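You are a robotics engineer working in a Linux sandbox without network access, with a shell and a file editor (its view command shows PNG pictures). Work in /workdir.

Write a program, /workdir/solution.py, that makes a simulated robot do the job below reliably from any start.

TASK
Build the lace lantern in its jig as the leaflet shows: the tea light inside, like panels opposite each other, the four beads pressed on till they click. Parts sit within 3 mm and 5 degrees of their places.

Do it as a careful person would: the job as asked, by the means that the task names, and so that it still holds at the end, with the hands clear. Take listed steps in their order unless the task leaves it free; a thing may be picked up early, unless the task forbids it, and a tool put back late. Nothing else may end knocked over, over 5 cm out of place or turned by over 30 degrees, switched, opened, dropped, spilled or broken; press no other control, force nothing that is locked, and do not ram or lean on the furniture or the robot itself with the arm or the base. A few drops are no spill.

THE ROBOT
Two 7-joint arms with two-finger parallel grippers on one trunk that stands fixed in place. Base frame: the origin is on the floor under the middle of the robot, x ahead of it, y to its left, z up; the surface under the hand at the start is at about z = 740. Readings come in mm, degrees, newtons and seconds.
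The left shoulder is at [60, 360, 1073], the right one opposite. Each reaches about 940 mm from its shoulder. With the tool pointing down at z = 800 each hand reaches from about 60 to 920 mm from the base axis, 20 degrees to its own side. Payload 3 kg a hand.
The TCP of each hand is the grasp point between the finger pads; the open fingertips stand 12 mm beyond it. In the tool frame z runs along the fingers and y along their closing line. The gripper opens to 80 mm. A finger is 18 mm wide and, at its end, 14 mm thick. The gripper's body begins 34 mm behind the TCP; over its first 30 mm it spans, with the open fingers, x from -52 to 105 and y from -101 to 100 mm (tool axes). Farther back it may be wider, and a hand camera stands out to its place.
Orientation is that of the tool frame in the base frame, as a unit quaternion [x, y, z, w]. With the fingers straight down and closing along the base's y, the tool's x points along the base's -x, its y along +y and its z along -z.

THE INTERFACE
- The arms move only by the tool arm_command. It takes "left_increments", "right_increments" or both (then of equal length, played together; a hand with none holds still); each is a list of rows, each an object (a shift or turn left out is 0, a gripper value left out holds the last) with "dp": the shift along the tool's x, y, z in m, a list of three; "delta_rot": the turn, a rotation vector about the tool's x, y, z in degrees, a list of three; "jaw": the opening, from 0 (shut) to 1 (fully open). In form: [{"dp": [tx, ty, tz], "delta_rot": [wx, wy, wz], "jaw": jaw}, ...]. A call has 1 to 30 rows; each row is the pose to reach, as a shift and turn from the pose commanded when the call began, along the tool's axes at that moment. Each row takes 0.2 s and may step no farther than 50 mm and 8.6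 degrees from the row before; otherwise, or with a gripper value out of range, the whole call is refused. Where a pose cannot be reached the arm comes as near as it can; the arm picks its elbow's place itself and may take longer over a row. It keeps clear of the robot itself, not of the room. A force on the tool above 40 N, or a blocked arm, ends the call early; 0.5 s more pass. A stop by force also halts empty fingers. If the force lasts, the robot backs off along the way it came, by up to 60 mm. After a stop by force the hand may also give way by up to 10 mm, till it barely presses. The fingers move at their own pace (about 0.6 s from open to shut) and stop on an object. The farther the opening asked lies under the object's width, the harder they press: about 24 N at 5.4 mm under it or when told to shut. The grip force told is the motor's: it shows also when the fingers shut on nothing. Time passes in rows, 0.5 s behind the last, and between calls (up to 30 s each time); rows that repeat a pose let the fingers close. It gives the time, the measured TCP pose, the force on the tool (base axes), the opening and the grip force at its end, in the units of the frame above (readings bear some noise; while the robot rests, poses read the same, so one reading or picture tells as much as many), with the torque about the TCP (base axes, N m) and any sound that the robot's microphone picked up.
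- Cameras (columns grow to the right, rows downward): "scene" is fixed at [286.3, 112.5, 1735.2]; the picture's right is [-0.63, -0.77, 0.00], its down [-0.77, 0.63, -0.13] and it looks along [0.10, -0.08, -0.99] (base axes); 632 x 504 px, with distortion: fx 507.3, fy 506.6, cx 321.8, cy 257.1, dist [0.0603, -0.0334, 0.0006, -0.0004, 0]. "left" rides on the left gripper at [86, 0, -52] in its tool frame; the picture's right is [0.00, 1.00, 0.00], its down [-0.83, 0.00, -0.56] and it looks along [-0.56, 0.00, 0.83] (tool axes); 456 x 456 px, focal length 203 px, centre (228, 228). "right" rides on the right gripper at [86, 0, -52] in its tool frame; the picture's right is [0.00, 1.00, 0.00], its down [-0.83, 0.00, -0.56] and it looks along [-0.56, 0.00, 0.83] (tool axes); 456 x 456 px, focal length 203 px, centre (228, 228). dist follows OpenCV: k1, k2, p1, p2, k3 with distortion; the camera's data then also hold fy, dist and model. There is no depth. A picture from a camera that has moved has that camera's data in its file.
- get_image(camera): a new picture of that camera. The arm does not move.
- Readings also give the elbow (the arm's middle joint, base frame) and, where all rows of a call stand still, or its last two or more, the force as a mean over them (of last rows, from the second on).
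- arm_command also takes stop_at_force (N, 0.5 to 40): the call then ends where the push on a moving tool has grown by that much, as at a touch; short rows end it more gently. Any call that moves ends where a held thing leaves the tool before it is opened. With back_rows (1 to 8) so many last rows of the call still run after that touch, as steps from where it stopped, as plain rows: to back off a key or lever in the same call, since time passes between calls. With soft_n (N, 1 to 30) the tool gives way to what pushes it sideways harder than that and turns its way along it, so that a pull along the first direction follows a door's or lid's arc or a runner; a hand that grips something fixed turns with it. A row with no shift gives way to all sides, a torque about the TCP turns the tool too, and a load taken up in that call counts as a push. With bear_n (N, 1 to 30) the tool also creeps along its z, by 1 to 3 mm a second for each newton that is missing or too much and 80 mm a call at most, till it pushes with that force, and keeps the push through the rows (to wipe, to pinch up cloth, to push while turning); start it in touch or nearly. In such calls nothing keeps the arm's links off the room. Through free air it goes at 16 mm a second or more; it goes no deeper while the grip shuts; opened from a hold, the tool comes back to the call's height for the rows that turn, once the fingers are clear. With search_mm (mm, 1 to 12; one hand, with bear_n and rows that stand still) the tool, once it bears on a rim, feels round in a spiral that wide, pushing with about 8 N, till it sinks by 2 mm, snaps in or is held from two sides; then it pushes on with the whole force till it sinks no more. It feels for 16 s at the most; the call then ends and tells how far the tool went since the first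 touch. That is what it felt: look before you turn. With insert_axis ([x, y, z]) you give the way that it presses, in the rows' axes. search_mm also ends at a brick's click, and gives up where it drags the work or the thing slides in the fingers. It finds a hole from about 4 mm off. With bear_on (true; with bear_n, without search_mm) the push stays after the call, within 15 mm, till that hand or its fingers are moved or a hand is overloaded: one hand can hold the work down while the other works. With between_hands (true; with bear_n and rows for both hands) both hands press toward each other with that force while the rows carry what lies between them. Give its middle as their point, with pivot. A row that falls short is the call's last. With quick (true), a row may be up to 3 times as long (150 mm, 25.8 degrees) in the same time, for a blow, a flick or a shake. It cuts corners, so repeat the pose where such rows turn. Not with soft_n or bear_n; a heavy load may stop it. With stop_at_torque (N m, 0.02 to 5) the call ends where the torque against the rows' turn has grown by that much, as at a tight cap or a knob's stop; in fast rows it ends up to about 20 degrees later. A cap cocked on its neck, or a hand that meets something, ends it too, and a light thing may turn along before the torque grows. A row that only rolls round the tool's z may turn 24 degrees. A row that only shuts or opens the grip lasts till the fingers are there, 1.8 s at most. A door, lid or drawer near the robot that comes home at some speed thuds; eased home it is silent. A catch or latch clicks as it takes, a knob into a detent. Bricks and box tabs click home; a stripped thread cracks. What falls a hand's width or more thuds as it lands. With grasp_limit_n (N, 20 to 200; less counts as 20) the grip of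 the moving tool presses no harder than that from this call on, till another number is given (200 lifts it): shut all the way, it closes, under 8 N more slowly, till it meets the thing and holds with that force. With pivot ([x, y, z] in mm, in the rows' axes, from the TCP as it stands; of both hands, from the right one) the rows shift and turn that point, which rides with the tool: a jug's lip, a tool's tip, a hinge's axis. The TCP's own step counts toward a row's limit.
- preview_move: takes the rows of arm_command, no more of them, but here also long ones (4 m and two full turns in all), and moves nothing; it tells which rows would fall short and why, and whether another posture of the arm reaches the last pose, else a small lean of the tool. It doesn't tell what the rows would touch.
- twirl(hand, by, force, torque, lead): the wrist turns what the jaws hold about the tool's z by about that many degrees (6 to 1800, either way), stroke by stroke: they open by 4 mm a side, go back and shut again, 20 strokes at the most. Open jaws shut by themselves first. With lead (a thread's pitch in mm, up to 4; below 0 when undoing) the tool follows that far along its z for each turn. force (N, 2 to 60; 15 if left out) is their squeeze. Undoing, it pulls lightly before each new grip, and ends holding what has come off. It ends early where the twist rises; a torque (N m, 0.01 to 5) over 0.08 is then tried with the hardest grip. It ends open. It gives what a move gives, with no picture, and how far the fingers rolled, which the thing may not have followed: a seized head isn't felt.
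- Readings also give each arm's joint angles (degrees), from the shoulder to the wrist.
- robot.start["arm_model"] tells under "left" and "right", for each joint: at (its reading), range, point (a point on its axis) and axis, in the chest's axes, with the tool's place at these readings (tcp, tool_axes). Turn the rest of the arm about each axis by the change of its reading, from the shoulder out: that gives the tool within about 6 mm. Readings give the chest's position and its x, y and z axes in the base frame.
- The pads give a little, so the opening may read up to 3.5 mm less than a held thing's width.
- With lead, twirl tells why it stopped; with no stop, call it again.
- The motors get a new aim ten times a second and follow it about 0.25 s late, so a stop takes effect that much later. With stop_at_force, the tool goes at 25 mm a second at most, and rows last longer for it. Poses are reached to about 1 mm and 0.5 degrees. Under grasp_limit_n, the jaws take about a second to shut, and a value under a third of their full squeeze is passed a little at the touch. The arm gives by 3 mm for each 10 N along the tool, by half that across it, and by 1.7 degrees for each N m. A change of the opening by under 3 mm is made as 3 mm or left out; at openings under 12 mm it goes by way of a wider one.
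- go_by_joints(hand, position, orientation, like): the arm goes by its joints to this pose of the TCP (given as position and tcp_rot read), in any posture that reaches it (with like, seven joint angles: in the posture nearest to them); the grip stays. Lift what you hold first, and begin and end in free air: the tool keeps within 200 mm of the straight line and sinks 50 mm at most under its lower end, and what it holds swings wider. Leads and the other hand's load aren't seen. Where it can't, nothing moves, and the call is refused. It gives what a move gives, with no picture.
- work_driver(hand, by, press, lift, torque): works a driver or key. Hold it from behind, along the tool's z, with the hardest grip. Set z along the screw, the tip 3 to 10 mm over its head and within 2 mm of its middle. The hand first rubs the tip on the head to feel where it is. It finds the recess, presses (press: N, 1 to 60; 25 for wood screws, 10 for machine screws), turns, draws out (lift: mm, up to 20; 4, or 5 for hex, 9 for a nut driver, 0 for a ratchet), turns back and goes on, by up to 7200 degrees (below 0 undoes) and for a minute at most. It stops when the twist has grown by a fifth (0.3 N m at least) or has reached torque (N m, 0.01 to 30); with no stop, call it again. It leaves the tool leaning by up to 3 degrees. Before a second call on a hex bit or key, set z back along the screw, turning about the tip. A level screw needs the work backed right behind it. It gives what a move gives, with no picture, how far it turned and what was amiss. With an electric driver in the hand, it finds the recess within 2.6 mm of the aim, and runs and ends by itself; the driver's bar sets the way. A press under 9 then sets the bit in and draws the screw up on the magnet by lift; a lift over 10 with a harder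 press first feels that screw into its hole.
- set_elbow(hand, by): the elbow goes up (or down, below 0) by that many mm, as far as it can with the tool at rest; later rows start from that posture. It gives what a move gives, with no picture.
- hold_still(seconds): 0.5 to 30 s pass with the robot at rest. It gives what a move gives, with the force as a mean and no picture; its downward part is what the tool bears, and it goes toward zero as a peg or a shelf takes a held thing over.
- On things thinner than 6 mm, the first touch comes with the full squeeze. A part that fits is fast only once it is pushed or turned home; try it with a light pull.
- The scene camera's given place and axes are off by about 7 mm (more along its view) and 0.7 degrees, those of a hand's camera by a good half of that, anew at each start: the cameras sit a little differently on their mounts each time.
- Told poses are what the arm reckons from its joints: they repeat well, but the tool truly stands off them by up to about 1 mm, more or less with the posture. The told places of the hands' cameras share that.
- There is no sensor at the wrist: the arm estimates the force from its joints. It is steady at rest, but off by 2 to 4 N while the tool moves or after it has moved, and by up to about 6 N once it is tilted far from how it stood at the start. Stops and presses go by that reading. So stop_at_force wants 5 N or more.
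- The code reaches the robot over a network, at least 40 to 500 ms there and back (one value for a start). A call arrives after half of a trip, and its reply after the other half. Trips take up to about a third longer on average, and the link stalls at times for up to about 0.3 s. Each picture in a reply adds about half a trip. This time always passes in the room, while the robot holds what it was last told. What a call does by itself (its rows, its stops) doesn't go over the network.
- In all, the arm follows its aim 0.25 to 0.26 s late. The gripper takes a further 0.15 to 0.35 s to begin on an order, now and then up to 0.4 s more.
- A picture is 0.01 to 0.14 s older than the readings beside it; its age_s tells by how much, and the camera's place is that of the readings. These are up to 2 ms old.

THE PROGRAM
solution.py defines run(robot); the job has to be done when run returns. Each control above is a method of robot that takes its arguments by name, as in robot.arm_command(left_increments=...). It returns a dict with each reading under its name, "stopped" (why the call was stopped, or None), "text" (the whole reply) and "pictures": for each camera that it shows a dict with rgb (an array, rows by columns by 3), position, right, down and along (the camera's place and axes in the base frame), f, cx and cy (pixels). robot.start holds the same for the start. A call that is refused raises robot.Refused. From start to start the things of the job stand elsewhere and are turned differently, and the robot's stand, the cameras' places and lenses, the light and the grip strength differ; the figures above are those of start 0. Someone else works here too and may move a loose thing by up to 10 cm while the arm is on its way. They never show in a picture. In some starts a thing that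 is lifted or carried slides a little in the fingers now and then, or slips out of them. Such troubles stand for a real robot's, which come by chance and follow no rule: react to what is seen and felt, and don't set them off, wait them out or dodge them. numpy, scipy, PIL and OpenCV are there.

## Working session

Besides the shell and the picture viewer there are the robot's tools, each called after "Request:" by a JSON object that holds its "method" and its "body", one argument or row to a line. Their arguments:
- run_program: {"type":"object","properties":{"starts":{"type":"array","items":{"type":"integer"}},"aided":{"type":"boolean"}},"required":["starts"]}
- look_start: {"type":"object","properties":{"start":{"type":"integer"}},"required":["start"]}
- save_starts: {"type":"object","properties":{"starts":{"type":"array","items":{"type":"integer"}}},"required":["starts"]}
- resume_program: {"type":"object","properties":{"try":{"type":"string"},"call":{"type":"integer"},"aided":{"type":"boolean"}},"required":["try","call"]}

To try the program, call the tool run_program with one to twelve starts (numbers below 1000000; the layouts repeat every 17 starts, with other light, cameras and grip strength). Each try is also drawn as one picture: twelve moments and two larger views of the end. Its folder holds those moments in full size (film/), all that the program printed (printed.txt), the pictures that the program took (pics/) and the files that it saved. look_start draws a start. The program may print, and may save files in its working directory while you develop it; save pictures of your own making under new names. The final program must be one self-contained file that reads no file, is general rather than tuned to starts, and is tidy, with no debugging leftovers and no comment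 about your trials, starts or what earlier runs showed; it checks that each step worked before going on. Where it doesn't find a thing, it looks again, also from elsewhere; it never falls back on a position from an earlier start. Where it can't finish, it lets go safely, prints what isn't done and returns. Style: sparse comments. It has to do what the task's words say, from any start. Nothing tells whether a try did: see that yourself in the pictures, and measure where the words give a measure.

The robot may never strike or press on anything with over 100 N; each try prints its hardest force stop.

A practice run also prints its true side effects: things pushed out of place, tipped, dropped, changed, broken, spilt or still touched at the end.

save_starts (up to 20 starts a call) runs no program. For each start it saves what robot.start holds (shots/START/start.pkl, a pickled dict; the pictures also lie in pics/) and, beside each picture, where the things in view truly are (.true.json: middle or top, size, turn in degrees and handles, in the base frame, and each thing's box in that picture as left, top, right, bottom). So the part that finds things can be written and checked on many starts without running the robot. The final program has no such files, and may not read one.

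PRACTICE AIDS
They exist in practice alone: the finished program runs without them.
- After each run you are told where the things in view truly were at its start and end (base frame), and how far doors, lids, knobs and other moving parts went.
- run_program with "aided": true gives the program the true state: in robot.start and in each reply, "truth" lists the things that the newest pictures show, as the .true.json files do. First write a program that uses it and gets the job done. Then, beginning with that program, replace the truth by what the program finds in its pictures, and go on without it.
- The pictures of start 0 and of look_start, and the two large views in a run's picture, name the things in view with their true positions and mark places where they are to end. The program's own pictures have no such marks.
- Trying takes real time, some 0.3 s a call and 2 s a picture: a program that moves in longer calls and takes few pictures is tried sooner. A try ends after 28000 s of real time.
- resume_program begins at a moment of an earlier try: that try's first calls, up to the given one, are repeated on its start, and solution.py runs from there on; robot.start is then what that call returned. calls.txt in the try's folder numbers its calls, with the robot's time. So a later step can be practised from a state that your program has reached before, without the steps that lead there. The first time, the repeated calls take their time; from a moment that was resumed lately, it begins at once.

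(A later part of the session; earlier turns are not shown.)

```bash
cd /workdir; cat src/a_geo.py src/b_see.py
```

```text
"""Builds the lace lantern in its jig, in the order of the leaflet.

The hand cameras are calibrated on the lantern's base. Every part is found by matching a model of its
edges to the pictures, is measured again in the fingers, and is checked in its place.
Lengths are in mm and angles in degrees. Poses are 4x4 matrices in the kit frame, whose origin is the
middle of the base's top face.
"""
import collections
import contextlib
import functools
import itertools

import cv2
import numpy as np
from numpy.linalg import inv, norm
from scipy.spatial import KDTree
from scipy.spatial.transform import Rotation

cv2.setNumThreads(1)

SURFACE_HEIGHT = 740.0
MAT_Z, TABLE_Z = -18.0, -26.0
SOCKET, POST_TOP, PIN_TOP, FRAME_TOP = 42.0, 98.0, 115.0, 106.0
UP = np.array([0.0, 0.0, 1.0])
NOTHING = np.zeros((0, 4, 4))


# Geometry

def twist(vector):
    """Poses from rows of a shift and a rotation vector."""
    vector = np.array(vector, float)
    flat = vector.reshape(-1, 6)
    poses = np.tile(np.eye(4), (len(flat), 1, 1))
    poses[:, :3, :3] = Rotation.from_rotvec(flat[:, 3:], degrees=True).as_matrix()
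    poses[:, :3, 3] = flat[:, :3]
    return poses.reshape(vector.shape[:-1] + (4, 4))


def untwist(pose):
    return np.r_[pose[:3, 3], Rotation.from_matrix(pose[:3, :3]).as_rotvec(degrees=True)]


def at(x=0.0, y=0.0, z=0.0, yaw=0.0, pitch=0.0, roll=0.0):
    pose = np.eye(4)
    pose[:3, :3] = Rotation.from_euler('ZYX', [yaw, pitch, roll], degrees=True).as_matrix()
    pose[:3, 3] = x, y, z
    return pose


def tool_pose(position, yaw=0.0, lean=0.0):
    """Fingers down; at yaw 0 the camera is on the robot's side, and a lean swings the fingers away from it."""
    return at(*position, yaw, 180.0 - lean)


def apart(one, other):
    return norm(untwist(inv(one) @ other))


def raised(pose, heights):
    return twist(np.outer(heights, [0, 0, 1, 0, 0, 0])) @ pose


def placed(pose, points):
    shift = pose[:3, 3] if pose.ndim == 2 else pose[:, None, :3, 3]
    return np.asarray(points, float) @ np.swapaxes(pose[..., :3, :3], -1, -2) + shift


def unit(vectors):
    return vectors / np.maximum(norm(vectors, axis=-1, keepdims=True), 1e-9)


def grid(*axes):
    return np.stack(np.meshgrid(*axes, indexing='ij'), -1).reshape(-1, len(axes)).astype(float)


def box(x0, x1, y0, y1, z0, z1):
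    """A box as the affine map of the cube from -1 to 1."""
    return at((x0 + x1) / 2, (y0 + y1) / 2, (z0 + z1) / 2) @ np.diag([(x1 - x0) / 2, (y1 - y0) / 2, (z1 - z0) / 2, 1])


def column(half, z0, z1):
    return box(-half, half, -half, half, z0, z1)


def grown(boxes, margin):
    boxes = np.array(boxes)
    boxes[..., :3, :3] *= 1 + margin / norm(boxes[..., :3, :3], axis=-2, keepdims=True)
    return boxes


def unpacked(boxes):
    """Middles, unit axes, half sizes and half extents along the frame's axes, with the boxes along the last axis."""
    boxes = np.ascontiguousarray(boxes.reshape(-1, 4, 4)[:, :3].transpose(1, 2, 0), np.float32)
    halves = norm(boxes[:, :3], axis=0)
    return boxes[:, 3], boxes[:, :3] / halves, halves, np.abs(boxes[:, :3]).sum(1)


def separation(offsets, axes_a, halves_a, axes_b, halves_b):
    """For pairs of boxes, the widest gap along any of their separating axes."""
    turn = (axes_a[:, :, None] * axes_b[:, None]).sum(0)
    shift, size = (axes_a * offsets[:, None]).sum(0), np.abs(turn)
    faces_a = np.abs(shift) - halves_a - (size * halves_b).sum(1)
    faces_b = np.abs((turn * shift[:, None]).sum(0)) - halves_b - (size * halves_a[:, None]).sum(0)
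    i, j = [1, 2, 0], [2, 0, 1]
    edges = (np.abs(shift[j, None] * turn[i] - shift[i, None] * turn[j]) - halves_a[i, None] * size[j]
             - halves_a[j, None] * size[i] - halves_b[i] * size[:, j] - halves_b[j] * size[:, i])
    edges = np.where(size < 0.9999, edges / np.sqrt(np.maximum(1 - turn ** 2, 1e-4)), -np.inf)
    return np.maximum(np.maximum(faces_a, faces_b).max(0), edges.max((0, 1)))


def clearance(bodies, obstacles, limit=20.0):
    """For each body, a set of boxes, the least gap to the obstacles; below 0 where they overlap."""
    if len(bodies) > 300:
        return np.concatenate([clearance(bodies[k:k + 300], obstacles, limit) for k in range(0, len(bodies), 300)])
    result = np.full(len(bodies), limit, np.float32)
    middles, axes, halves, extents = unpacked(bodies)
    centres, other_axes, other_halves, other_extents = unpacked(obstacles)
    near = np.ones((len(obstacles), middles.shape[1]), bool)
    for k in range(3):
        near &= middles[k] - extents[k] < (centres[k] + other_extents[k] + limit)[:, None]
        near &= middles[k] + extents[k] > (centres[k] - other_extents[k] - limit)[:, None]
    b, a = np.nonzero(near)
    gaps = separation(centres.take(b, -1) - middles.take(a, -1), axes.take(a, -1), halves.take(a, -1),
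                      other_axes.take(b, -1), other_halves.take(b, -1))
    np.minimum.at(result, a // bodies.shape[1], gaps)
    return result.astype(float)


def first_hit(eye, rays, boxes):
    """How many ray lengths from the eye each ray enters a box."""
    nearest, rays = np.full(len(rays), np.inf, np.float32), np.ascontiguousarray(rays.T, np.float32)
    middles = np.float32(boxes[:, :3, 3] - eye)
    tangents = (middles ** 2).sum(1) - (boxes[:, :3, :3] ** 2).sum((1, 2))
    near = middles @ (rays / norm(rays, axis=0)) > np.where(tangents > 0, np.abs(tangents) ** 0.5, -np.inf)[:, None]
    for back, some in zip(np.float32(inv(boxes[near.any(1)])), map(np.flatnonzero, near[near.any(1)])):
        start, way = np.float32(placed(back, eye))[:, None], back[:3, :3] @ rays.take(some, 1) + 1e-12
        low, high = (-1 - start) / way, (1 - start) / way
        enter, leave = np.minimum(low, high).max(0), np.maximum(low, high).min(0)
        hit = (enter > 0) & (enter < np.minimum(leave, nearest[some]))
        nearest[some[hit]] = enter[hit]
    return nearest


# Models of the parts

def rectangle(half_x, half_y=None, x=0.0, y=0.0):
    return np.array([[1, -1], [1, 1], [-1, 1], [-1, -1]]) * [half_x, half_y or half_x] + [x, y]


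def circle(radius=1.0, sides=20, x=0.0, y=0.0):
    angles = np.arange(sides) * 2 * np.pi / sides
    return radius / np.cos(0.8 * np.pi / sides) * np.c_[np.cos(angles), np.sin(angles)] + [x, y]


def loft(outline, *rings, spacing=6.0):
    """Samples of the outer edges of an outline scaled at each (height, scale); a clockwise one is a hole.

    A sample holds its point, its stretch of the edge and the normals of the two faces.
    """
    corners = np.array([np.c_[outline * scale, np.full(len(outline), z)] for z, scale in rings])
    onward = np.roll(corners, -1, 1)
    walls = unit(np.cross(onward[:-1] - corners[:-1], corners[1:] - corners[:-1]))
    caps = np.broadcast_to(UP, walls[:1].shape)
    faces = np.concatenate([-caps, walls, caps])
    edges = np.concatenate([np.stack([corners, onward, faces[1:], faces[:-1]], 2),
                            np.stack([corners[:-1], corners[1:], np.roll(walls, 1, 1), walls], 2)])
    samples = []
    for start, end, left, right in edges.reshape(-1, 4, 3):
        if np.cross(left, right) @ (end - start) > 1e-6:
            count = int(np.ceil(norm(end - start) / spacing))
            step = (end - start) / count
            samples += [[start + (k + 0.5) * step, step, left, right] for k in range(count)]
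    return samples


def prism(outline, z0, z1, spacing=6.0):
    return loft(outline, (z0, 1), (z1, 1), spacing=spacing)


CORNERS = SOCKET * np.array([[1, -1], [-1, -1], [1, 1], [-1, 1]])


class Shape:
    """Edges by colour for the cameras, boxes for the planner, and the part's turns about its own axis."""

    def __init__(self, edges, boxes, core, turns, step, solid=None):
        self.colours, self.boxes, self.core, self.step = tuple(edges), np.array(boxes), np.array(core, float), step
        self.solid = grown(boxes if solid is None else solid, -0.3)
        self.tints = np.repeat(range(len(edges)), [len(group) for group in edges.values()])
        self.points, self.stretch, self.left, self.right = np.array(sum(edges.values(), []), np.float32).transpose(1, 0, 2)
        self.sharp = (self.left * self.right).sum(1) < 0.75
        self.lots = np.random.default_rng(0).random(len(self.points))
        self.middle = (self.points.min(0) + self.points.max(0)) / 2
        self.radius = norm(self.points - self.middle, axis=1).max()
        self.turns = np.array([at(yaw=360 * k / turns) for k in range(turns)])
        self.round = turns > 4
        counts = 2 + np.int32(2 * norm(self.boxes[:, :3, :3], axis=1) / max(7, self.radius / 5))
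        self.filling = np.concatenate([placed(piece, grid(*(np.linspace(-1, 1, n) for n in count)))
                                       for piece, count in zip(self.boxes, counts)])


def base_shape():
    sockets = [edge for x, y in CORNERS for edge in prism(rectangle(5.3, 5.3, x, y)[::-1], -3, 0, 4)]
    edges = prism(rectangle(60), -3, 0) + sockets + prism(circle(20)[::-1], -3, 0)
    edges = [edge for edge in edges if edge[0][2] == 0 and np.abs(edge[0][:2]).min() < 55]
    return Shape({'pale': edges}, [column(60, MAT_Z, 0)], grid([-30, 0, 30], [-30, 0, 30], [0]), 4, 10)


def post_shape():
    side = np.array([[8, -8], [8, -1.7], [4, -1.7], [4, 1.7], [8, 1.7]])
    grooved = np.vstack([side @ at(yaw=90 * k)[:2, :2].T for k in range(4)])
    edges = prism(rectangle(5), -12, -1) + prism(grooved, 0, POST_TOP, 8)
    edges = [edge for edge in edges if edge[0][2] != -1]
    edges += loft(circle(3, 12), (POST_TOP + 2, 1), (PIN_TOP - 1.5, 1), (PIN_TOP, 0.6), spacing=4)
    boxes = [column(5, -12, 0), column(8, 0, POST_TOP), column(3, POST_TOP, PIN_TOP)]
    return Shape({'brown': edges}, boxes, grid([0], [0], [49, 5, 27, 71, 93]), 4, 4, boxes[:2])


def panel_shape(colour):
    return Shape({colour: prism(rectangle(37.4, 0.95), 0, 95.7)}, [box(-37.5, 37.5, -0.9, 0.9, 0, 96)],
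                 grid([-31, 31], [0], [50, 25, 72]), 2, 4)


def frame_shape():
    edges = [edge for edge in prism(rectangle(54), 0, 8, 8) if np.abs(edge[0][:2]).min() < 50]
    edges += prism(rectangle(27)[::-1], 0, 8, 8)
    edges += [edge for x, y in CORNERS for edge in prism(circle(3.7, 8, x, y)[::-1], 0, 8)]
    return Shape({'pale': edges}, [at(yaw=90 * k) @ box(27, 54, -54, 54, 0, 8) for k in range(4)],
                 [placed(at(yaw=90 * k), [40, y, 8]) for k in range(4) for y in (-20, 20)], 4, 8)


def light_shape():
    edges = {'pale': prism(circle(19, 24), 0, 18.3), 'amber': loft(circle(1, 12), (19, 2.7), (24.5, 4.7), (38, 0.8), spacing=3)}
    boxes = [at(yaw=45 * k) @ box(-18, 18, -7.5, 7.5, 0, 18) for k in range(4)] + [column(4.5, 18, 38)]
    return Shape(edges, boxes, grid([-10, 10], [-10, 10], [12]), 24, 5, grown(boxes, -1))


def bead_shape():
    dome = [(12.2 + 7.4 * np.sin(a), 8 * np.cos(a)) for a in np.radians([0, 27, 54, 80])]
    return Shape({'pale': loft(circle(1, 14), (0, 8), *dome)}, [column(8, 0, 19)], [[0, 0, 10]], 24, 3, [column(5, 0, 15)])


def roof_shape():
    edges = {'pink': loft(rectangle(1), (0, 26), (6, 26), (6, 31), (8, 31), (28, 12)),
             'brown': loft(circle(1, 12), (34, 8), (44.7, 8), (46.2, 6.5))}
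    boxes = [column(26, 0, 6), column(31, 6, 15), column(24, 15, 22), column(17, 22, 28), column(8, 28, 46)]
    return Shape(edges, boxes, grid([-15, 15], [-15, 15], [14]), 4, 6,
                 [column(26, 0, 6), column(31, 6, 8), column(21, 8, 18), column(12, 18, 28), column(5, 28, 46)])


BASE = base_shape()
PIN = Shape({'brown': [edge for edge in loft(circle(1, 16), (0, 2.85), (7, 2.85), (8.7, 1.7), spacing=1.5) if edge[0][2] > 0]},
            [column(2, 0, 9)], [[0, 0, 4]], 24, 2)
SHAPES = {'base': BASE, 'tea light': light_shape(), 'post': post_shape(), 'pink panel': panel_shape('pink'),
          'teal panel': panel_shape('teal'), 'frame': frame_shape(), 'bead': bead_shape(), 'roof': roof_shape()}


@functools.lru_cache
def hand_boxes(opening, tip=12.0):
    """The gripper, its camera and the wrist in the tool frame."""
    half = opening / 2
    fingers = [at(yaw=turn) @ piece for piece in (box(-9, 9, half, half + 14, -6, tip),
                                                   box(-10, 10, half + 3, half + 20, -18, -6),
                                                   box(-11, 11, half + 9, half + 28, -34, -18)) for turn in (0, 180)]
    return np.array(fingers + [box(-31, 31, -101, 101, -105, -34), box(-53, -30, -24, 24, -80, -41),
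                               box(68, 112, -24, 24, -84, -42), box(30, 90, -15, 15, -110, -70),
                               column(50, -170, -105), column(80, -290, -170)])


# Pictures

# Per colour: mean and spread of log(red / green) and log(blue / green), against the base's birch.
COLOURS = {'pale': ((0.01, -0.03), (0.07, 0.1)), 'brown': ((0.38, -0.46), (0.14, 0.2)),
           'pink': ((0.45, 0.19), (0.17, 0.12)), 'teal': ((-0.42, -0.04), (0.16, 0.09)),
           'amber': ((0.3, -0.8), (0.15, 0.35)), 'blue': ((-0.16, 0.14), (0.08, 0.08))}
BLUR_LEVELS = (0.8, 1.6, 3.2, 6.4)


def sample(image, pixels, how=cv2.INTER_LINEAR):
    """The image's values at pixels whose first axis holds column and row."""
    count = pixels[0].size
    padded = np.zeros((2, count // 256 + 1, 256), np.float32)
    padded.reshape(2, -1)[:, :count] = pixels.reshape(2, -1)
    values = cv2.remap(image, *padded, how, borderMode=cv2.BORDER_REPLICATE)
    return values.reshape(-1, *image.shape[2:])[:count].reshape(pixels.shape[1:] + image.shape[2:])


class Camera:
    """Where a hand's camera is in the kit frame, and the hands that may block its sight."""

    def __init__(self, pose, hands, focal=203.0, centre=(228, 228), size=(456, 456)):
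        self.pose, self.hands = pose, hands
        self.focal, self.centre, self.size = float(focal), np.float32(centre)[:, None] - 0.5, np.float32(size)[:, None]

    def local(self, points):
        """Points as three rows of the camera's coordinates."""
        return np.float32(self.pose[:3, :3].T @ (np.reshape(points, (-1, 3)) - self.pose[:3, 3]).T)

    def pixels(self, local):
        return self.centre + local[:2] * (self.focal / np.maximum(local[2], 1.0))

    def shows(self, local, pixels, margin=5):
        across, down = np.abs(pixels - self.size / 2) < self.size / 2 - margin
        return (local[2] > 20) & across & down

    def occluders(self, boxes):
        return np.concatenate([boxes, self.hands])

    def edges(self, shape, pose, boxes):
        """The edge samples in sight: point, pixel, normal, length in pixels, and how the pixel moves across the edge."""
        to_camera = inv(self.pose) @ pose
        eye = inv(to_camera)[:3, 3]
        rays = shape.points - eye
        left, right = ((rays * normals).sum(1) < 0 for normals in (shape.left, shape.right))
        local = placed(to_camera, shape.points)
        pixels = self.pixels(local.T)
        keep = np.flatnonzero(((left != right) | (left & right & shape.sharp)) & self.shows(local.T, pixels))
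        blockers = np.concatenate([shape.solid, inv(pose) @ grown(self.occluders(boxes), 0.5)])
        keep = keep[first_hit(eye, rays[keep], blockers) > 1 - 1 / norm(rays[keep], axis=1)]
        local = local[keep]
        across = np.cross(shape.stretch[keep] @ to_camera[:3, :3].T, local)
        normal, length = unit(across[:, :2]), self.focal * norm(across, axis=1) / (local ** 2).sum(1)
        gradient = np.c_[normal, -(normal * local[:, :2]).sum(1) / local[:, 2]] * self.focal / local[:, 2:]
        return placed(self.pose, local), pixels[:, keep], normal.T, length, gradient @ self.pose[:3, :3].T


class View(Camera):
    """A picture from a hand's camera."""

    def __init__(self, picture, arm, hands):
        self.arm, self.told_hands = arm, hands
        self.number = picture.get('number')  #dbg
        self.rgb = picture['rgb'].astype(np.float32)
        self.told = at(*picture['position'])
        self.told[:3, :3] = Rotation.from_matrix(np.c_[picture['right'], picture['down'], picture['along']]).as_matrix()
        self.lever = self.told[:3, 3] - arm.told[:3, 3]
        self.maps, self.depth = {}, np.full((2, 2), 1e4, np.float32)
        super().__init__(None, None, picture['f'], (picture['cx'], picture['cy']), self.rgb.shape[1::-1])
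        self.locate()

    def locate(self, own_error=(0,) * 6):
        self.own_error = twist(own_error)  #dbg
        self.pose = inv(self.arm.kit) @ at(*-self.arm.offset) @ self.told @ self.arm.mount @ twist(own_error)
        self.hands = np.concatenate([inv(arm.kit) @ hand for arm, hand in self.told_hands])

    def block(self, boxes):
        """Notes how far the camera sees past these boxes and the hands."""
        columns, rows = np.meshgrid(*(np.arange(1, length, 3, np.float32) for length in self.size[:, 0]))
        slopes = (np.array([columns.ravel(), rows.ravel()]) - self.centre) / self.focal
        rays = np.float32(self.pose[:3, :3]) @ np.vstack([slopes, np.ones_like(slopes[0])])
        depth = first_hit(self.pose[:3, 3], rays.T, grown(self.occluders(boxes), 1.0))
        self.depth = np.minimum(depth, 1e4).reshape(rows.shape)

    def sees(self, local, pixels):
        return self.shows(local, pixels) & (local[2] < sample(self.depth, (pixels - 1) / 3, cv2.INTER_NEAREST) + 4)

    def logs(self, blur):
        return cv2.GaussianBlur(cv2.log(self.rgb + 8), (0, 0), blur)

    def chroma(self):
        red, green, blue = cv2.split(self.logs(0.8))
        return red - green, blue - green

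    def likeness(self, colours, level, pixels):
        """How near the pixels come to each of the colours, up to 1."""
        if colours not in self.maps:
            chroma = self.chroma()
            distances = [sum(((layer - birch - mean) / spread) ** 2 for layer, birch, mean, spread in zip(chroma, self.arm.birch, *COLOURS[colour]))
                         for colour in colours]
            self.maps[colours] = np.uint8(255 * np.exp(-np.minimum(np.dstack(distances), 9) ** 2 / 8))
        if (colours, level) not in self.maps:
            self.maps[colours, level] = np.atleast_3d(cv2.GaussianBlur(self.maps[colours], (0, 0), BLUR_LEVELS[level] - 0.3))
        return sample(self.maps[colours, level], pixels) / np.float32(255)

    def edginess(self, level, pixels):
        """The direction of edges as cosine and sine of the doubled angle, fading where there is none."""
        if level not in self.maps:
            logs = self.logs(BLUR_LEVELS[level])
            dx, dy = (cv2.Sobel(logs, cv2.CV_32F, k, 1 - k, ksize=1) for k in (1, 0))
            xx, yy, xy = (sum(cv2.split(product)) for product in (dx * dx, dy * dy, dx * dy))
            total = xx + yy + (0.06 / BLUR_LEVELS[level]) ** 2
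            self.maps[level] = np.uint8(128.5 + 127 * np.dstack([(xx - yy) / total, 2 * xy / total]))
        return (sample(self.maps[level], pixels) - np.float32(128)) / 127


def colour_score(colour, points, views):
    """How well each set of points has a colour."""
    total, seen = np.zeros((2, len(points)))
    for view in views:
        local = view.local(points)
        pixels = view.pixels(local)
        visible = view.sees(local, pixels)
        total += (visible * view.likeness((colour,), 1, pixels)[:, 0]).reshape(points.shape[:2]).mean(1)
        seen += visible.reshape(points.shape[:2]).mean(1)
    return total / (seen + 0.3)


def outline_evidence(shape, poses, view, blur, share=1.0):
    """Per pose, in pixels of outline: how much lies on edges that enclose the shape's colour, how much is seen, and all."""
    if len(poses) > 600:
        return np.hstack([outline_evidence(shape, poses[k:k + 600], view, blur, share) for k in range(0, len(poses), 600)])
    evidence, middles = np.zeros((3, len(poses))), view.local(placed(poses, shape.middle[None]))
    framed = view.shows(middles, view.pixels(middles), -view.focal * shape.radius / np.maximum(middles[2], 20))
    if not framed.any():
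        return evidence
    some = np.flatnonzero(shape.lots < share)
    to_camera = np.float32(inv(view.pose) @ poses[framed])
    turned, shift = to_camera[:, :3, :3].swapaxes(0, 1).copy(), to_camera[:, :3, 3].T
    eyes = -(turned * shift[..., None]).sum(0)
    left, right = (eyes @ normals[some].T > (normals * shape.points)[some].sum(1) for normals in (shape.left, shape.right))
    pairs = np.flatnonzero(left != right)
    which, edge = np.divmod(pairs, len(some))
    local, (dx, dy, dz) = ((turned @ vectors[some].T).reshape(3, -1).take(pairs, 1) for vectors in (shape.points, shape.stretch))
    x, y, z = local = local + shift.take(which, 1)
    across = np.array([dy * z - dz * y, dz * x - dx * z])
    length = np.sqrt((across ** 2).sum(0)) + 1e-6
    nx, ny = normal = across / np.where(left.take(pairs), -length, length)
    level = int(np.clip(np.log2(blur * view.focal / norm(middles[:, framed], axis=0).mean() / BLUR_LEVELS[0]) + 0.5, 0, 3))
    pixels, outward = view.pixels(local), normal * (0.7 + BLUR_LEVELS[level])
    cosine, sine = view.edginess(level, pixels).T
    agree = cosine * (nx * nx - ny * ny) + sine * 2 * nx * ny
    tint = np.arange(len(edge)) * len(shape.colours) + shape.tints[some].take(edge)
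    inside, outside = (view.likeness(shape.colours, level, pixels + way * outward).take(tint) for way in (-1, 1))
    value = 0.8 * agree * (0.3 + 0.7 * inside) + 0.2 * (inside - outside)
    length *= view.focal / (x * x + y * y + z * z)
    visible = length * view.sees(local, pixels)
    evidence[:, framed] = [np.bincount(which, amount, len(eyes)) for amount in (visible * value, visible, length)]
    return evidence


def outline_score(shape, poses, views, blur, share=1.0):
    """How well the visible outline of the shape fits the pictures at each pose, up to 1."""
    if not len(poses):
        return np.zeros(0)
    total, seen, whole = sum(outline_evidence(shape, poses, view, blur, share) for view in views)
    return total / (seen + 0.15 * whole / len(views) ** 0.5 + 1e-9)


def distinct_score(shape, poses, views, blur, share=1.0):
    """The outline score, less what a small shape would also get beside it on a long edge."""
    scores = outline_score(shape, poses, views, blur, share)
    if shape.radius > 15:
        return scores
    beside = np.array([[outline_score(shape, at(*(way * shift)) @ poses, views, blur, share) for shift in (-20, 20)]
                       for way in np.eye(3)[:2]])
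    return scores - np.maximum(beside.mean(1).max(0), 0)


def support(shape, poses, views, blur):
    """Compares nearby poses: outline that fits counts for a pose, outline that does not counts against it."""
    total, seen, whole = np.stack([outline_evidence(shape, poses, view, blur) for view in views], 1)
    say = np.sqrt(np.median(whole, axis=1, keepdims=True) + 1)
    return ((total - 0.15 * seen) / say).sum(0) / say.sum()


def edge_matches(view, shape, pose, boxes, reach):
    """Visible edge points, how their pixels move across the edge, how far off the picture's edge is, and a weight."""
    points, pixels, normal, length, gradient = view.edges(shape, pose, boxes)
    steps = np.arange(-reach - 1, reach + 1.01, 0.5)
    line, along = pixels[..., None] + steps * normal[..., None], np.array([normal[1], -normal[0]])[..., None]
    profile = sum(sample(view.rgb, line + k * along, cv2.INTER_CUBIC) for k in (-0.8, 0, 0.8)) / 3
    slope = norm(profile[:, 2:] - profile[:, :-2], axis=-1)
    before, here, after = slope[:, :-2], slope[:, 1:-1], slope[:, 2:]
    peaks = np.where((here >= before) & (here >= after), here, 0)
    best = np.arange(len(points)), np.argmax(np.sqrt(peaks) * np.exp(-(steps[2:-2] / reach) ** 2), 1)
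    offset = steps[2:-2][best[1]] + 0.25 * (before - after)[best] / np.minimum((before - 2 * here + after)[best], -1e-6)
    contrast = peaks[best] / (0.1 * profile.mean((1, 2)) + 4)
    weight = contrast ** 2 / (contrast ** 2 + 1) * np.minimum(length / 4, 1.5)
    return points, gradient, offset, weight * 60 / (60 + weight.sum())


def jacobian(frame, points, gradient):
    """How the offsets change as the points shift along and turn about the axes of a frame."""
    gradient = gradient @ frame[:3, :3]
    return np.c_[gradient, np.radians(np.cross(placed(inv(frame), points), gradient))]


def robust_step(slopes, offset, weight, sofar, spread, reach):
    step, prior = np.zeros(len(spread)), 1 / np.square(spread)
    for scale in (2, 1, 0.5, 0.25, 0.25):
        weighted = 3 * slopes.T * weight / (1 + ((offset - slopes @ step) / (scale * reach)) ** 2)
        step = np.linalg.solve(weighted @ slopes + np.diag(prior), weighted @ offset - prior * sofar)
    return step


def fit(shape, pose, views, boxes, spread, about=None, reaches=(2.5, 2, 1.5)):
    """Moves a pose onto the pictures' edges; spread is how far it may be off, in the frame `about`."""
    about = at(*placed(pose, shape.middle)) if about is None else about
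    change = np.zeros(6)
    for reach in reaches:
        frame = about @ twist(change)
        matches = [edge_matches(view, shape, frame @ inv(about) @ pose, boxes, reach) for view in views]
        points, gradient, offset, weight = map(np.concatenate, zip(*matches))
        change += robust_step(jacobian(frame, points, gradient), offset, weight, change, spread, reach)
    return about @ twist(change) @ inv(about) @ pose


def anchor(view, boxes):
    """Takes out what is left of a picture's pose error, by the base in it."""
    change = np.zeros(6)
    for reach in (2, 1.5):
        points, gradient, offset, weight = edge_matches(view, BASE, np.eye(4), boxes, reach)
        change += robust_step(-jacobian(view.pose, points, gradient), offset, weight, change, [0.5] * 3 + [0.02] * 3, reach)
        view.locate(change)


def calibrate(arm, views):
    """Fits the base's pose, as this arm reckons it, together with the seat of the arm's camera."""
    axes = np.concatenate([np.c_[np.eye(3), view.told[:3, :3]] for view in views])
    arm.offset = np.linalg.lstsq(axes, np.concatenate([view.lever for view in views]), rcond=None)[0][:3]
    for view in views:
        view.locate()
        view.block(NOTHING)
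    seen_at = [climb(BASE, np.eye(4), [view], [5, 5, 3, 0, 0, 1], (8, 8, 5, 3, 2)) for view in views]
    kit, change = arm.kit, np.r_[np.zeros(6), untwist(arm.mount)]
    for reach in (4, 3, 2, 1.5, 1.5):
        rows = []
        for view, pose in zip(views, seen_at):
            points, gradient, offset, weight = edge_matches(view, BASE, pose, NOTHING, reach)
            offset += ((points - placed(inv(pose), points)) * gradient).sum(1)
            slopes = np.c_[jacobian(np.eye(4), points, gradient), -jacobian(view.pose, points, gradient)]
            rows.append((slopes, offset, weight))
        spread = [20, 20, 20, 0.02, 0.02, 5] + [5] * 3 + [0.6] * 3
        change += robust_step(*map(np.concatenate, zip(*rows)), change, spread, reach)
        arm.kit, arm.mount = kit @ twist(change[:6]), twist(change[6:])
        seen_at = [np.eye(4)] * len(views)
        for view in views:
            view.locate()
    samples = [sample(np.dstack(view.chroma()), view.pixels(view.local(BASE.core))) for view in views]
    arm.birch = np.median(samples, (0, 1))
    for view in views:
        view.maps.clear()
        anchor(view, NOTHING)


def climb(shape, pose, views, spread, blurs, about=None):
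    """Random search round a pose for the best outline, on ever finer blurs."""
    random, spread = np.random.default_rng(0), np.array(spread, float)
    for blur in blurs:
        frame = at(*placed(pose, shape.middle)) if about is None else about
        draws = random.normal(size=(60, 6)) * (spread > 0)
        draws = np.r_[draws, -draws]
        changes = draws * spread * blur / blurs[0]
        scores = support(shape, frame @ twist(changes) @ inv(frame) @ pose, views, blur)
        best = np.argsort(scores - 0.002 * (draws ** 2).sum(1))[-6:]
        pose = frame @ twist(changes[best].mean(0)) @ inv(frame) @ pose
    return pose
```

```bash
cd /workdir; cat src/c_find.py src/d_arm.py
```

```text
# Finding things

def refine(shape, pose, views, boxes, shift, tilted=False):
    """The best pose, with its score, within some mm of the given one; unless tilted, on the same support."""
    turn = np.degrees(shift / norm((placed(pose, shape.points) - placed(pose, shape.middle))[:, :2], axis=1).max())
    yaw = 0 if shape.round and pose[2, 2] > 0.99 else turn
    spread = np.array([shift, shift, shift * tilted, turn * tilted, turn * tilted, yaw])
    best = sorted(views, key=lambda view: -outline_evidence(shape, pose[None], view, 2)[1, 0])[:6]
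    pose = climb(shape, pose, best, spread, np.geomspace(max(shift, 1.5), 1.0, 5 + 3 * tilted))
    pose = fit(shape, pose, best, boxes, [1, 1, 0.2 + tilted, 0.5 + 2 * tilted, 0.5 + 2 * tilted, 0.01 + yaw / 3])
    return distinct_score(shape, pose[None], views, 1.2)[0], pose


def ground(points, mat):
    """The height of the mat or the table under the points."""
    return np.where(np.abs(placed(inv(grown(mat, 4)), points)[..., :2]).max(-1) < 1, MAT_Z, TABLE_Z)


def likeliest(shape, poses, views, count):
    if len(poses) <= count:
        return poses
    return poses[np.argsort(outline_score(shape, poses, views, 0.6 * shape.step, 0.3))[-count:]]


def tinted(shape, points, views):
    """Which sets of points have the shape's colour."""
    colour, least = colour_score(shape.colours[0], points, views), 0.45 if shape.colours[0] == 'pale' else 0.27
    return colour > max(least, (least + 0.15) * colour.max(initial=0) * (points.shape[1] > 1))


def headings(shape, rest):
    """The yaws worth trying for a shape that turns about its first core point."""
    reach = norm((placed(rest, shape.points) - placed(rest, shape.core[0]))[:, :2], axis=1).max()
    return np.arange(0, 360 / len(shape.turns) if abs(rest[2, 2]) > 0.99 else 360, np.degrees(1.5 * shape.step / reach))


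def resting_poses(shape, rest, views, area, mat):
    """The likeliest poses on a grid over the area, with the shape in one rest on the mat or the table."""
    pivot = placed(rest, shape.core[0])
    spots = grid(np.arange(*area[:2], shape.step), np.arange(*area[2:], shape.step), [pivot[2]])
    spots[:, 2] += ground(spots, mat)
    spots = spots[tinted(shape, spots[:, None], views)]
    poses = twist(np.c_[spots, 0 * spots]) @ at(*-pivot) @ rest
    if shape.radius < 15:
        poses = likeliest(shape, poses, views, 3000)
        poses = poses[np.argsort(distinct_score(shape, poses, views, 0.6 * shape.step, 0.3))[-500:]]
    turns = np.array([inv(rest) @ at(*pivot, yaw) @ at(*-pivot) @ rest for yaw in headings(shape, rest)])
    poses = (poses[:, None] @ turns).reshape(-1, 4, 4)
    poses[:, 2, 3] = rest[2, 3] + ground(placed(poses, shape.middle[None])[:, 0], mat)
    return likeliest(shape, poses[tinted(shape, placed(poses, shape.core), views)], views, 1500)


class Relief:
    """The height of the table and the things on it, by the millimetre."""

    def __init__(self, boxes):
        self.heights, corners = np.full((1600, 1600), TABLE_Z, np.float32), placed(boxes, grid(*[(-1, 1)] * 3))
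        for points in corners[np.argsort(corners[..., 2].max(1))]:
            cv2.fillConvexPoly(self.heights, cv2.convexHull(np.int32(points[:, 1::-1] + 800.5)), points[:, 2].max())

    def under(self, spots, offsets=np.zeros(3)):
        """The height under each of the offsets from each spot."""
        cells = [np.int32(np.round(points[..., 0]) * 1600 + np.round(points[..., 1])) for points in (spots + 800, offsets)]
        return self.heights.take(np.add.outer(*cells))


def fallen_poses(shape, tilts, views, area, relief):
    """The likeliest poses on a grid over the area, with the shape come to rest on whatever is there."""
    spots = grid(np.arange(*area[:2], shape.step), np.arange(*area[2:], shape.step), [0])
    spots[:, 2] = relief.under(spots)
    spots = spots[np.any([tinted(shape, spots[:, None] + lift * UP, views) for lift in np.arange(2, 2 * shape.radius, 8)], 0)]
    poses = [NOTHING]
    for yaw in headings(shape, tilts[0]):
        turned = at(yaw=yaw) @ tilts @ at(*-shape.core[0])
        filling = placed(turned, shape.filling)
        lifts = (relief.under(spots, filling) - np.float32(filling[..., 2])).max(-1)
        middles = lifts + placed(turned, shape.middle[None])[:, 0, 2]
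        for tilt in np.argsort(middles, 1).T[:2]:
            shifts = np.c_[spots[:, :2], lifts[np.arange(len(spots)), tilt], 0 * spots]
            poses.append((twist(shifts) @ turned[tilt])[shifts[:, 2] < 160])
    poses = np.concatenate(poses)
    return likeliest(shape, poses[tinted(shape, placed(poses, shape.core), views)], views, 1500)


def wedged_poses(shape, views, area):
    """The likeliest poses of a coloured shape that is caught at any height and angle over the area."""
    axes = np.arange(*area[:2], 4), np.arange(*area[2:], 4), np.arange(TABLE_Z, 190, 4)
    cells, random = grid(*axes), np.random.default_rng(0)
    volume = colour_score(shape.colours[0], cells[:, None], views)
    seeds = cells[np.argsort(volume)[-1500:]]
    volume = np.pad(volume.reshape([len(axis) for axis in axes]), 1)
    poses = twist(np.c_[random.choice(seeds, 60000), Rotation.random(60000, random).as_rotvec(degrees=True)]) @ at(*-shape.core[0])
    for spread in (5, 3, 0):
        index = np.clip(np.int32((placed(poses, shape.core) - cells[0]) / 4 + 1.5), 0, np.array(volume.shape) - 1)
        poses = likeliest(shape, poses[np.argsort(volume[tuple(index.T)].sum(0))[-4000:]], views, 400 if spread else 1000)
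        if spread:
            poses = np.repeat(poses, 40, 0) @ at(*shape.middle) @ twist(random.normal(0, spread, (16000, 6))) @ at(*-shape.middle)
    return poses


def fits_in(shape, pose, boxes):
    heart = pose @ at(*shape.core[0]) @ column(0.1, -0.1, 0.1)
    return clearance((pose @ shape.solid)[None], boxes)[0] > -3 and clearance(heart[None, None], boxes)[0] > 2


def search(shape, poses, views, boxes, count=1, tilted=False):
    """The best scores and poses of so many shapes, starting from the given poses."""
    poses = poses[clearance(poses[:, None] @ shape.solid, boxes, 0.0) > -shape.step]
    scores = distinct_score(shape, poses, views, 0.6 * shape.step)
    middles = placed(poses, shape.middle[None])[:, 0]
    tried, found = [], []
    while len(tried) < 3 + 6 * count and scores.max(initial=0) > (0.6 * found[count - 1][0] if len(found) >= count else 0.05):
        best = np.argmax(scores)
        alike = (poses[:, :3, 2] @ poses[best, :3, 2] > 0.8) & (norm(middles - middles[best], axis=1) < 2 * shape.step)
        scores[alike] = 0
        tried.append(refine(shape, poses[best], views, boxes, 0.7 * shape.step, tilted))
        found = []
        for score, pose in sorted(tried, key=lambda entry: -entry[0]):
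            if fits_in(shape, pose, np.concatenate([boxes] + [other @ shape.boxes for _, other in found])):
                found.append((score, pose))
        for score, pose in found:
            scores[(norm(middles - placed(pose, shape.middle), axis=1) < 3 * shape.step) & (scores < 0.7 * score)] = 0
    return found[:count]


def find_mat(views):
    """The mat under the kit, as a box."""
    xs, ys = np.arange(-300.0, 250, 2), np.arange(-480.0, 480, 3)
    blue = colour_score('blue', grid(xs, ys, [MAT_Z])[:, None], views).reshape(len(xs), -1) > 0.4
    xs, ys = xs[blue.sum(1) > 60], ys[blue.sum(0) > 60]
    return box(xs.min() + 1, xs.max() - 1, ys.min() + 1, ys.max() - 1, TABLE_Z, MAT_Z)


def agreement(points, views, blur):
    """For each set of points, how well the pictures agree on the detail there."""
    total, squares = 0, 0
    for view in views:
        detail = np.tanh(3.3 * sum(cv2.split(view.logs(blur) - view.logs(4 * blur))))
        local = view.local(points)
        pixels = view.pixels(local)
        values = (sample(detail, pixels) * view.sees(local, pixels)).reshape(len(points), -1)
        total, squares = total + values, squares + values ** 2
    return (total ** 2).sum(1) / (squares.sum(1) + 1)


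def find_leaflet(views):
    """The leaning sheet behind the kit, as a box behind the plane on which the pictures agree best."""
    sheet = grid([0], np.linspace(-150, 150, 45), np.linspace(20, 160, 20))
    best = np.array([180.0, 0.0, 31.0])
    for blur, steps in ((3.0, grid(range(-60, 61, 6), range(-15, 16, 3), [-4, 0, 4])),
                        (1.5, grid(*[range(-3, 4)] * 3) * [2, 1, 1.5]), (1.0, grid(*[range(-2, 3)] * 3) * [1, 0.5, 0.7])):
        planes = np.array([at(x, 0, TABLE_Z, yaw, lean) for x, yaw, lean in best + steps])
        best = best + steps[np.argmax(agreement(placed(planes, sheet), views, blur))]
    plane, columns = at(best[0], 0, TABLE_Z, best[1], best[2]), np.arange(-450.0, 451, 3)
    points = placed(plane, grid([0], columns, np.linspace(15, 250, 60))).reshape(len(columns), -1, 3)
    gains = np.convolve(np.clip(agreement(points, views, 1.0), 0, 3), np.ones(140), 'same')
    return plane @ at(y=columns[np.argmax(gains)]) @ box(0, 150, -235, 235, -40, 305)


def changed_places(before, after, kit, boxes, vacated):
    """Where two pictures of the fixed camera differ, other than at the vacated boxes; the biggest change first."""
    old, new = (cv2.GaussianBlur(np.log(picture['rgb'] + np.float32(10)), (0, 0), 1.0) for picture in (before, after))
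    change = np.abs(new - old - np.median(new - old, (0, 1))).max(2)
    mask = cv2.morphologyEx(np.uint8(change > 0.13), cv2.MORPH_OPEN, np.ones((3, 3)))
    if not len(rows):
        return []
    lens = np.array([[after['f'], 0, after['cx']], [0, after.get('fy', after['f']), after['cy']], [0, 0, 1]])
    slopes = cv2.undistortPoints(np.c_[columns, rows][:, None] + 0.5, lens, np.array(after.get('dist', [0.0] * 5)))[:, 0]
    eye = placed(inv(kit), after['position'])
    rays = np.c_[slopes, np.ones(len(rows))] @ np.array([after['right'], after['down'], after['along']]) @ kit[:3, :3]
    points = eye + rays * np.minimum(first_hit(eye, rays, boxes), 1e4)[:, None]
    mask[rows, columns] = np.isinf(first_hit(eye, rays, vacated)) & (np.abs(points) < (230, 500, 150)).all(1)
    count, labels = cv2.connectedComponents(cv2.dilate(mask, np.ones((5, 5))))
    blobs = [(labels * mask)[rows, columns] == k for k in range(1, count)]
    return [np.median(points[blob], 0) for blob in sorted(blobs, key=lambda blob: -change[rows, columns][blob].sum()) if blob.sum() > 8]


# The arms

# The joint angles that keep an arm from folding up or flipping its wrist, and the limits of the room it may use.
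COMFORT = np.array([[-90, 110], [-55, 90], [-60, 60], [20, 170], [-115, 115], [-25, 170], [-203, 113]])
WALLS = np.array([at(yaw=turn) @ box(-900, 900, 640, 740, -700, 900) for turn in (0, 180)])
BERTH = 50.0


class Setback(Exception):
    """A step did not work; the job looks again and makes another attempt."""


class Refusal(Setback):
    """The robot would not make a move."""


class Linkage:
    """An arm's joints, from the model that the robot gives; poses are in the base frame."""

    def __init__(self, readings, name):
        model = readings['arm_model'][name]
        self.zero, self.limits, self.points, self.axes = (np.array(model[key]) for key in ('at', 'range', 'point', 'axis'))
        self.chest, self.tool = at(*readings['chest position']), at(*model['tcp'])
        self.chest[:3, :3], self.tool[:3, :3] = np.transpose(readings['chest axes']), np.transpose(model['tool_axes'])
        self.limbs = np.array([self.limb(self.points[1]), self.limb(self.points[4])])
        self.seeds = grid(range(-20, 81, 20), (-25, 5, 35), [0], (90, 120, 150), (-70, 0, 70), (25, 60, 95), range(-195, 106, 50))
        self.seeded = KDTree(self.features(self.tools(self.seeds)))

    def limb(self, end):
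        """A box from the elbow to the shoulder or the wrist."""
        elbow, along, across = at(*self.points[3]), unit(end - self.points[3]), self.axes[3]
        elbow[:3, :3] = np.c_[np.cross(across, along), across, along]
        return elbow @ column(75, -60, norm(end - self.points[3]) + 40)

    @staticmethod
    def features(poses):
        return (poses[:, :3] * [150, 150, 300, 1]).reshape(-1, 12)

    def frames(self, joints):
        """For rows of joint angles, how each link has moved."""
        turns = (joints - self.zero)[..., None] * self.axes
        steps = twist(np.concatenate([0 * turns, turns], -1))
        steps[..., :3, 3] = self.points - (steps[..., :3, :3] @ self.points[..., None])[..., 0]
        return np.stack(list(itertools.accumulate([self.chest, *steps.swapaxes(0, 1)], np.matmul))[1:], 1)

    def tools(self, joints):
        return self.frames(joints)[:, -1] @ self.tool

    def solve(self, poses, near=None):
        """Joint angles for each pose, with the elbow up or as in the near ones; NaN where there are none."""
        joints = self.seeds[self.seeded.query(self.features(poses))[1]] if near is None else near + np.zeros((len(poses), 7))
        stiffness = np.array([0, 0, 1, 0, 0.03, 0, 0]) * (near is None)
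        for damping in np.geomspace(10, 0.02, 10):
            frames = self.frames(joints)
            tools, turned = frames[:, -1] @ self.tool, frames[..., :3, :3]
            axes = (turned @ self.axes[..., None])[..., 0]
            levers = tools[:, None, :3, 3] - (turned @ self.points[..., None])[..., 0] - frames[..., :3, 3]
            slopes = np.concatenate([np.radians(np.cross(axes, levers)), 4 * axes], -1)
            turn = Rotation.from_matrix(poses[:, :3, :3] @ tools[:, :3, :3].swapaxes(1, 2))
            error = np.c_[(poses - tools)[:, :3, 3], 4 * turn.as_rotvec(degrees=True)]
            step = np.linalg.solve(slopes @ slopes.swapaxes(1, 2) + damping * np.diag(stiffness + 0.2),
                                   slopes @ error[..., None] - (damping * stiffness * joints)[..., None])
            joints = np.clip(joints + np.clip(step[..., 0], -25, 25), *COMFORT.T)
        return np.where(norm(error, axis=1, keepdims=True) < 2, joints, np.nan)


class Arm:
    def __init__(self, robot, readings, name, side):
        self.robot, self.readings, self.name, self.side = robot, readings, name, side
        self.linkage, self.home = Linkage(readings, name), tool_pose((-20, 400 * side, 340), -90 * side)
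        self.kit = at(550, 0, SURFACE_HEIGHT - TABLE_Z)
        self.mount, self.offset, self.birch = np.eye(4), np.zeros(3), np.float32([0.03, -0.09])
        self.load = self.grip = self.origin = None
        self.snapped = self.dropped = False
        self.bounds, self.mishaps = WALLS, []

    @property
    def told(self):
        pose = at(*self.readings[self.name + '_position'])
        pose[:3, :3] = Rotation.from_quat(self.readings[self.name + '_tcp_rot']).as_matrix()
        return pose

    @property
    def pose(self):
        return inv(self.kit) @ self.told

    @property
    def opening(self):
        return self.readings[self.name + '_gripper_width']

    @property
    def joints(self):
        return np.array(self.readings[self.name + '_joint angles'])

    def postures(self, poses, near=None):
        return self.linkage.solve(self.kit @ poses, near) if len(poses) else np.zeros((0, 7))

    def bodies(self, joints, opening=80):
        """The limbs, the hand and its load, with room for it to slide down, at rows of joint angles."""
        frames = inv(self.kit) @ self.linkage.frames(joints)
        hand = np.r_[hand_boxes(opening), [box(-9, 9, -1 - opening / 2, 1 + opening / 2, -34, 12)]]
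        if self.load:
            load = grown(self.grip @ self.load.shape.boxes, 5)
            hand = np.r_[hand, load, at(*-20 * self.pose[2, :3]) @ load]
        return np.concatenate([frames[:, 2:4] @ self.linkage.limbs, frames[:, 6:] @ self.linkage.tool @ hand], 1)

    def strain(self, poses, headroom=0):
        """How awkward each pose is for the arm; infinite if it cannot get there, or not so far straight up from there."""
        joints = self.postures(poses)
        reached, costs = np.flatnonzero(np.isfinite(joints[:, 0])), np.full(len(poses), np.inf)
        if not len(reached):
            return costs
        poses, joints = poses[reached], joints[reached]
        above = self.postures(at(z=headroom) @ poses, joints) if headroom else joints
        share = np.abs(joints - self.linkage.limits.mean(1)) / np.ptp(self.linkage.limits, axis=1) * 2
        effort = 2 * (share ** 10).sum(1) + share[:, 6] + np.abs(joints[:, :5]) @ [1 / 40, 0, 1 / 15, 0, 1 / 150]
        effort += np.maximum(20 - joints[:, 5], 0) / 20 + np.maximum(above[:, 3] - 162, 0) / 4
        effort += np.maximum(-self.side * poses[:, 1, 3] - 60, 0) / 40
        for mishap in self.mishaps:
            effort += 3 * (norm(Linkage.features(poses - mishap), axis=1) < 70)
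        bodies = np.concatenate([self.bodies(joints), self.bodies(np.nan_to_num(above))], 1)
        usable = (np.abs(above - joints).max(1) < 50) & (clearance(bodies, self.bounds, BERTH) == BERTH)
        costs[reached[usable]] = effort[usable]
        return costs

    def path(self, *stops, step=45.0, turn=5.8):
        """Poses that ease along straight lines through the stops."""
        poses, start = [], self.pose
        for end in stops:
            change = untwist(inv(start) @ end)
            count = int(np.ceil(1.25 * max(norm(change[:3]) / step, norm(change[3:]) / turn, 0.1)))
            shares = np.arange(1, count + 1) / count
            poses += list(start @ twist(np.outer(shares - 0.04 * np.sin(2 * np.pi * shares), change))) + [end]
            start = end
        return poses

    def rows(self, poses, origin, jaw=None):
        changes = [untwist(inv(origin) @ pose) for pose in poses]
        grip = {} if jaw is None else {'jaw': float(np.clip(jaw / 80, 0, 1))}
        return {self.name + '_increments': [dict(dp=list(c[:3] / 1000), delta_rot=list(c[3:]), **grip) for c in changes]}

    def command(self, control, **arguments):
        """Calls one of the robot's controls; tells whether something stopped it."""
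        try:
            self.readings.update(control(**arguments))
        except self.robot.Refused as refusal:
            log('REFUSED', self.name, refusal, self.joints.round(), np.round(arguments.get('like', 0)))  #dbg
            raise Refusal(f'a move was refused: {refusal}') from None
        stopped = self.readings['stopped']
        if stopped and 'as was asked' not in stopped: log('STOPPED', self.name, stopped[:110], untwist(self.pose)[:3])  #dbg
        self.snapped |= 'snap' in self.readings['text'].partition('heard:')[2]
        if self.load and (self.opening < 0.5 or 'left the tool' in (stopped or '')):
            self.dropped = True
            raise Setback('it slipped out of the fingers')
        return bool(stopped)

    def play(self, poses, jaw=None, **options):
        """Runs through the poses; tells whether something stopped the tool."""
        origin = self.pose
        for k in range(0, len(poses), 30):
            if self.command(self.robot.arm_command, **self.rows(poses[k:k + 30], origin, jaw), **options):
                return True
            origin = poses[k:k + 30][-1]
        return False

    def go(self, *stops, **pace):
        """A straight move through free air."""
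        for _ in range(2):
            if self.play(self.path(*stops, **pace)):
                raise Setback('the arm was stopped on its way')
            if apart(stops[-1], self.pose) < 3:
                return
            stops = stops[-1:]
        log('SHORT', self.name, self.joints.round(), self.readings['text'].partition('out of reach')[2][:170])  #dbg
        raise Refusal('the arm fell short')

    def swing(self, pose, joints, more_legs=0):
        """Goes by the joints, in legs that keep the tool near a straight line."""
        places = self.linkage.tools(np.linspace(self.joints, joints, 13))[:, :3, 3]
        bulge = norm(places - np.linspace(places[0], places[-1], 13), axis=1).max()
        legs = np.linspace(self.joints, joints, 2 + int(np.sqrt(bulge / 50)) + more_legs)[1:]
        for told, like in zip([*self.linkage.tools(legs)[:-1], self.kit @ pose], legs):
            if self.command(self.robot.go_by_joints, hand=self.name, position=list(told[:3, 3]), like=list(like),
                            orientation=list(Rotation.from_matrix(told[:3, :3]).as_quat())):
                raise Setback('the arm was stopped on its way')

    def reaches(self, pose):
        return 'fall short' not in self.robot.preview_move(**self.rows([pose], self.pose))['text']

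    def shifts(self, *offsets, **options):
        """Runs through these offsets from where the tool stands, without turning it."""
        return self.play([at(*offset) @ self.pose for offset in offsets], **options)

    def lift(self, height, step=15):
        self.go(at(z=height) @ self.pose, step=step)

    def lower(self, depth, force, step=1.5):
        return self.shifts(*np.linspace(0, -depth, int(depth / step) + 2)[1:, None] * UP, stop_at_force=force)

    def feel_in(self):
        """Feels round for a hole under the held part."""
        self.play([self.pose] * 3, bear_n=6, search_mm=3, insert_axis=list(-self.pose[2, :3]))

    def settle(self, tip, target, across, along):
        """Brings a point that rides with the tool to its target within these tolerances, arriving from above."""
        for gain in (0.8, 0.6, 0.5, 0.4, 0.4):
            error = target - placed(self.pose, tip)
            if norm(error[:2]) < across and abs(error[2]) < along:
                break
            self.shifts(*[gain * error + lift * UP for lift in (2, 2, 1, 0)])

    def set_jaw(self, opening):
        self.load, self.dropped = None, False
        self.play([self.pose], opening)


Stop = collections.namedtuple('Stop', 'cost pose joints')


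class Router:
    """Finds an arm's way: straight up, across by the joints, and straight down."""

    def __init__(self, arm, idle, obstacles, opening, margin):
        self.arm, self.obstacles, self.opening, self.margin, self.known = arm, obstacles, opening, margin, {}
        self.bounds = np.r_[WALLS, idle.bodies(idle.joints[None], idle.opening)[0]]
        self.berth = clearance(arm.bodies(arm.joints[None], opening), self.bounds, BERTH)[0] - 3
        self.wary = arm.load and arm.load.name == 'bead'

    def room(self, joints):
        """For rows of joint angles, whether the arm is clear of the walls and the other arm, and of all things."""
        bodies = self.arm.bodies(joints, self.opening)
        within = clearance(bodies, self.bounds, BERTH) > self.berth
        return within, within & (clearance(bodies, self.obstacles) > self.margin)

    def ladder(self, pose, joints):
        """The stops in free air that a straight move joins to a pose."""
        heights = np.array([0, 20, 40, 60, 80, 105, 130, 160, 200, 240])
        poses = raised(pose, heights)
        rungs = np.r_[[joints], self.arm.postures(poses[1:], joints)]
        within, free = self.room(np.nan_to_num(rungs))
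        smooth = np.cumprod(np.r_[True, np.abs(np.diff(rungs, axis=0)).max(1) < 30] & within)
        return [Stop(heights[k] / 20, poses[k], rungs[k]) for k in np.flatnonzero(smooth & free)]

    def stopovers(self, end):
        places = grid([-60, -130], [60, 190, 320], [220, 310]) * [1, self.arm.side, 1]
        poses = [tool_pose(place, yaw * self.arm.side) for place in places for yaw in (-100, -20)]
        if self.wary:
            ring = [placed(at(yaw=yaw), (150, 0, height)) for yaw in range(0, 360, 30) for height in (140, 190)]
            poses += [at(*place - end[:3, 3]) @ end for place in ring]
        return [Stop(15, pose, joints) for pose, joints in zip(poses, self.arm.postures(np.array(poses))) if np.isfinite(joints[0])]

    def risk(self, way):
        """A cost for taking a bead over the lantern or close round it, where it would be lost if it fell."""
        joints = np.concatenate([np.linspace(first.joints, last.joints, 25) for first, last in zip(way, way[1:])])
        places = (inv(self.arm.kit) @ self.arm.linkage.tools(joints))[:, :2, 3]
        off_middle, behind = np.abs(places[1:]).max(1), (places[1:, 0] > 0) & (np.abs(places[1:, 1]) < 60)
        return norm(np.diff(places, axis=0), axis=1) @ (((off_middle < 90) | behind) / 2 + 2 * (off_middle < 38))

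    def joins(self, first, last):
        key = (*first.joints, *last.joints)
            count = 12 + int(np.abs(first.joints - last.joints).max() / 3)
            self.known[key] = self.room(np.linspace(first.joints, last.joints, count))[1].all()

    def find(self, end, whim):
        """The stops of the shortest clear way to a pose, if there is one; with a whim, of some other."""
        joints = self.arm.postures(end[None])[0]
        ups, overs = self.ladder(self.arm.pose, self.arm.joints), [] if np.isnan(joints[0]) else self.ladder(end, joints)
        ways, costs = [], []
        for via in [[]] + [[stop] for stop in self.stopovers(end)] if ups and overs else ():
            risk = self.risk([ups[-1], *via, overs[0]]) if self.wary else 0
            for way in ([up, *via, over] for up in ups for over in overs):
                turning = np.abs(np.diff([stop.joints for stop in way], axis=0)).max(1).sum()
                ways.append(way)
                costs.append(risk + sum(stop.cost for stop in way) + turning / 30)
        for k in np.argsort(costs + 20 * whim * np.random.default_rng().random(len(ways))):
            if all(map(self.joins, ways[k], ways[k][1:])):
                return ways[k]
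        log('NO WAY', self.arm.name, self.arm.joints.round(), untwist(end)[:3], joints.round(), len(ups), len(overs), self.berth, self.margin)  #dbg
        return None
```

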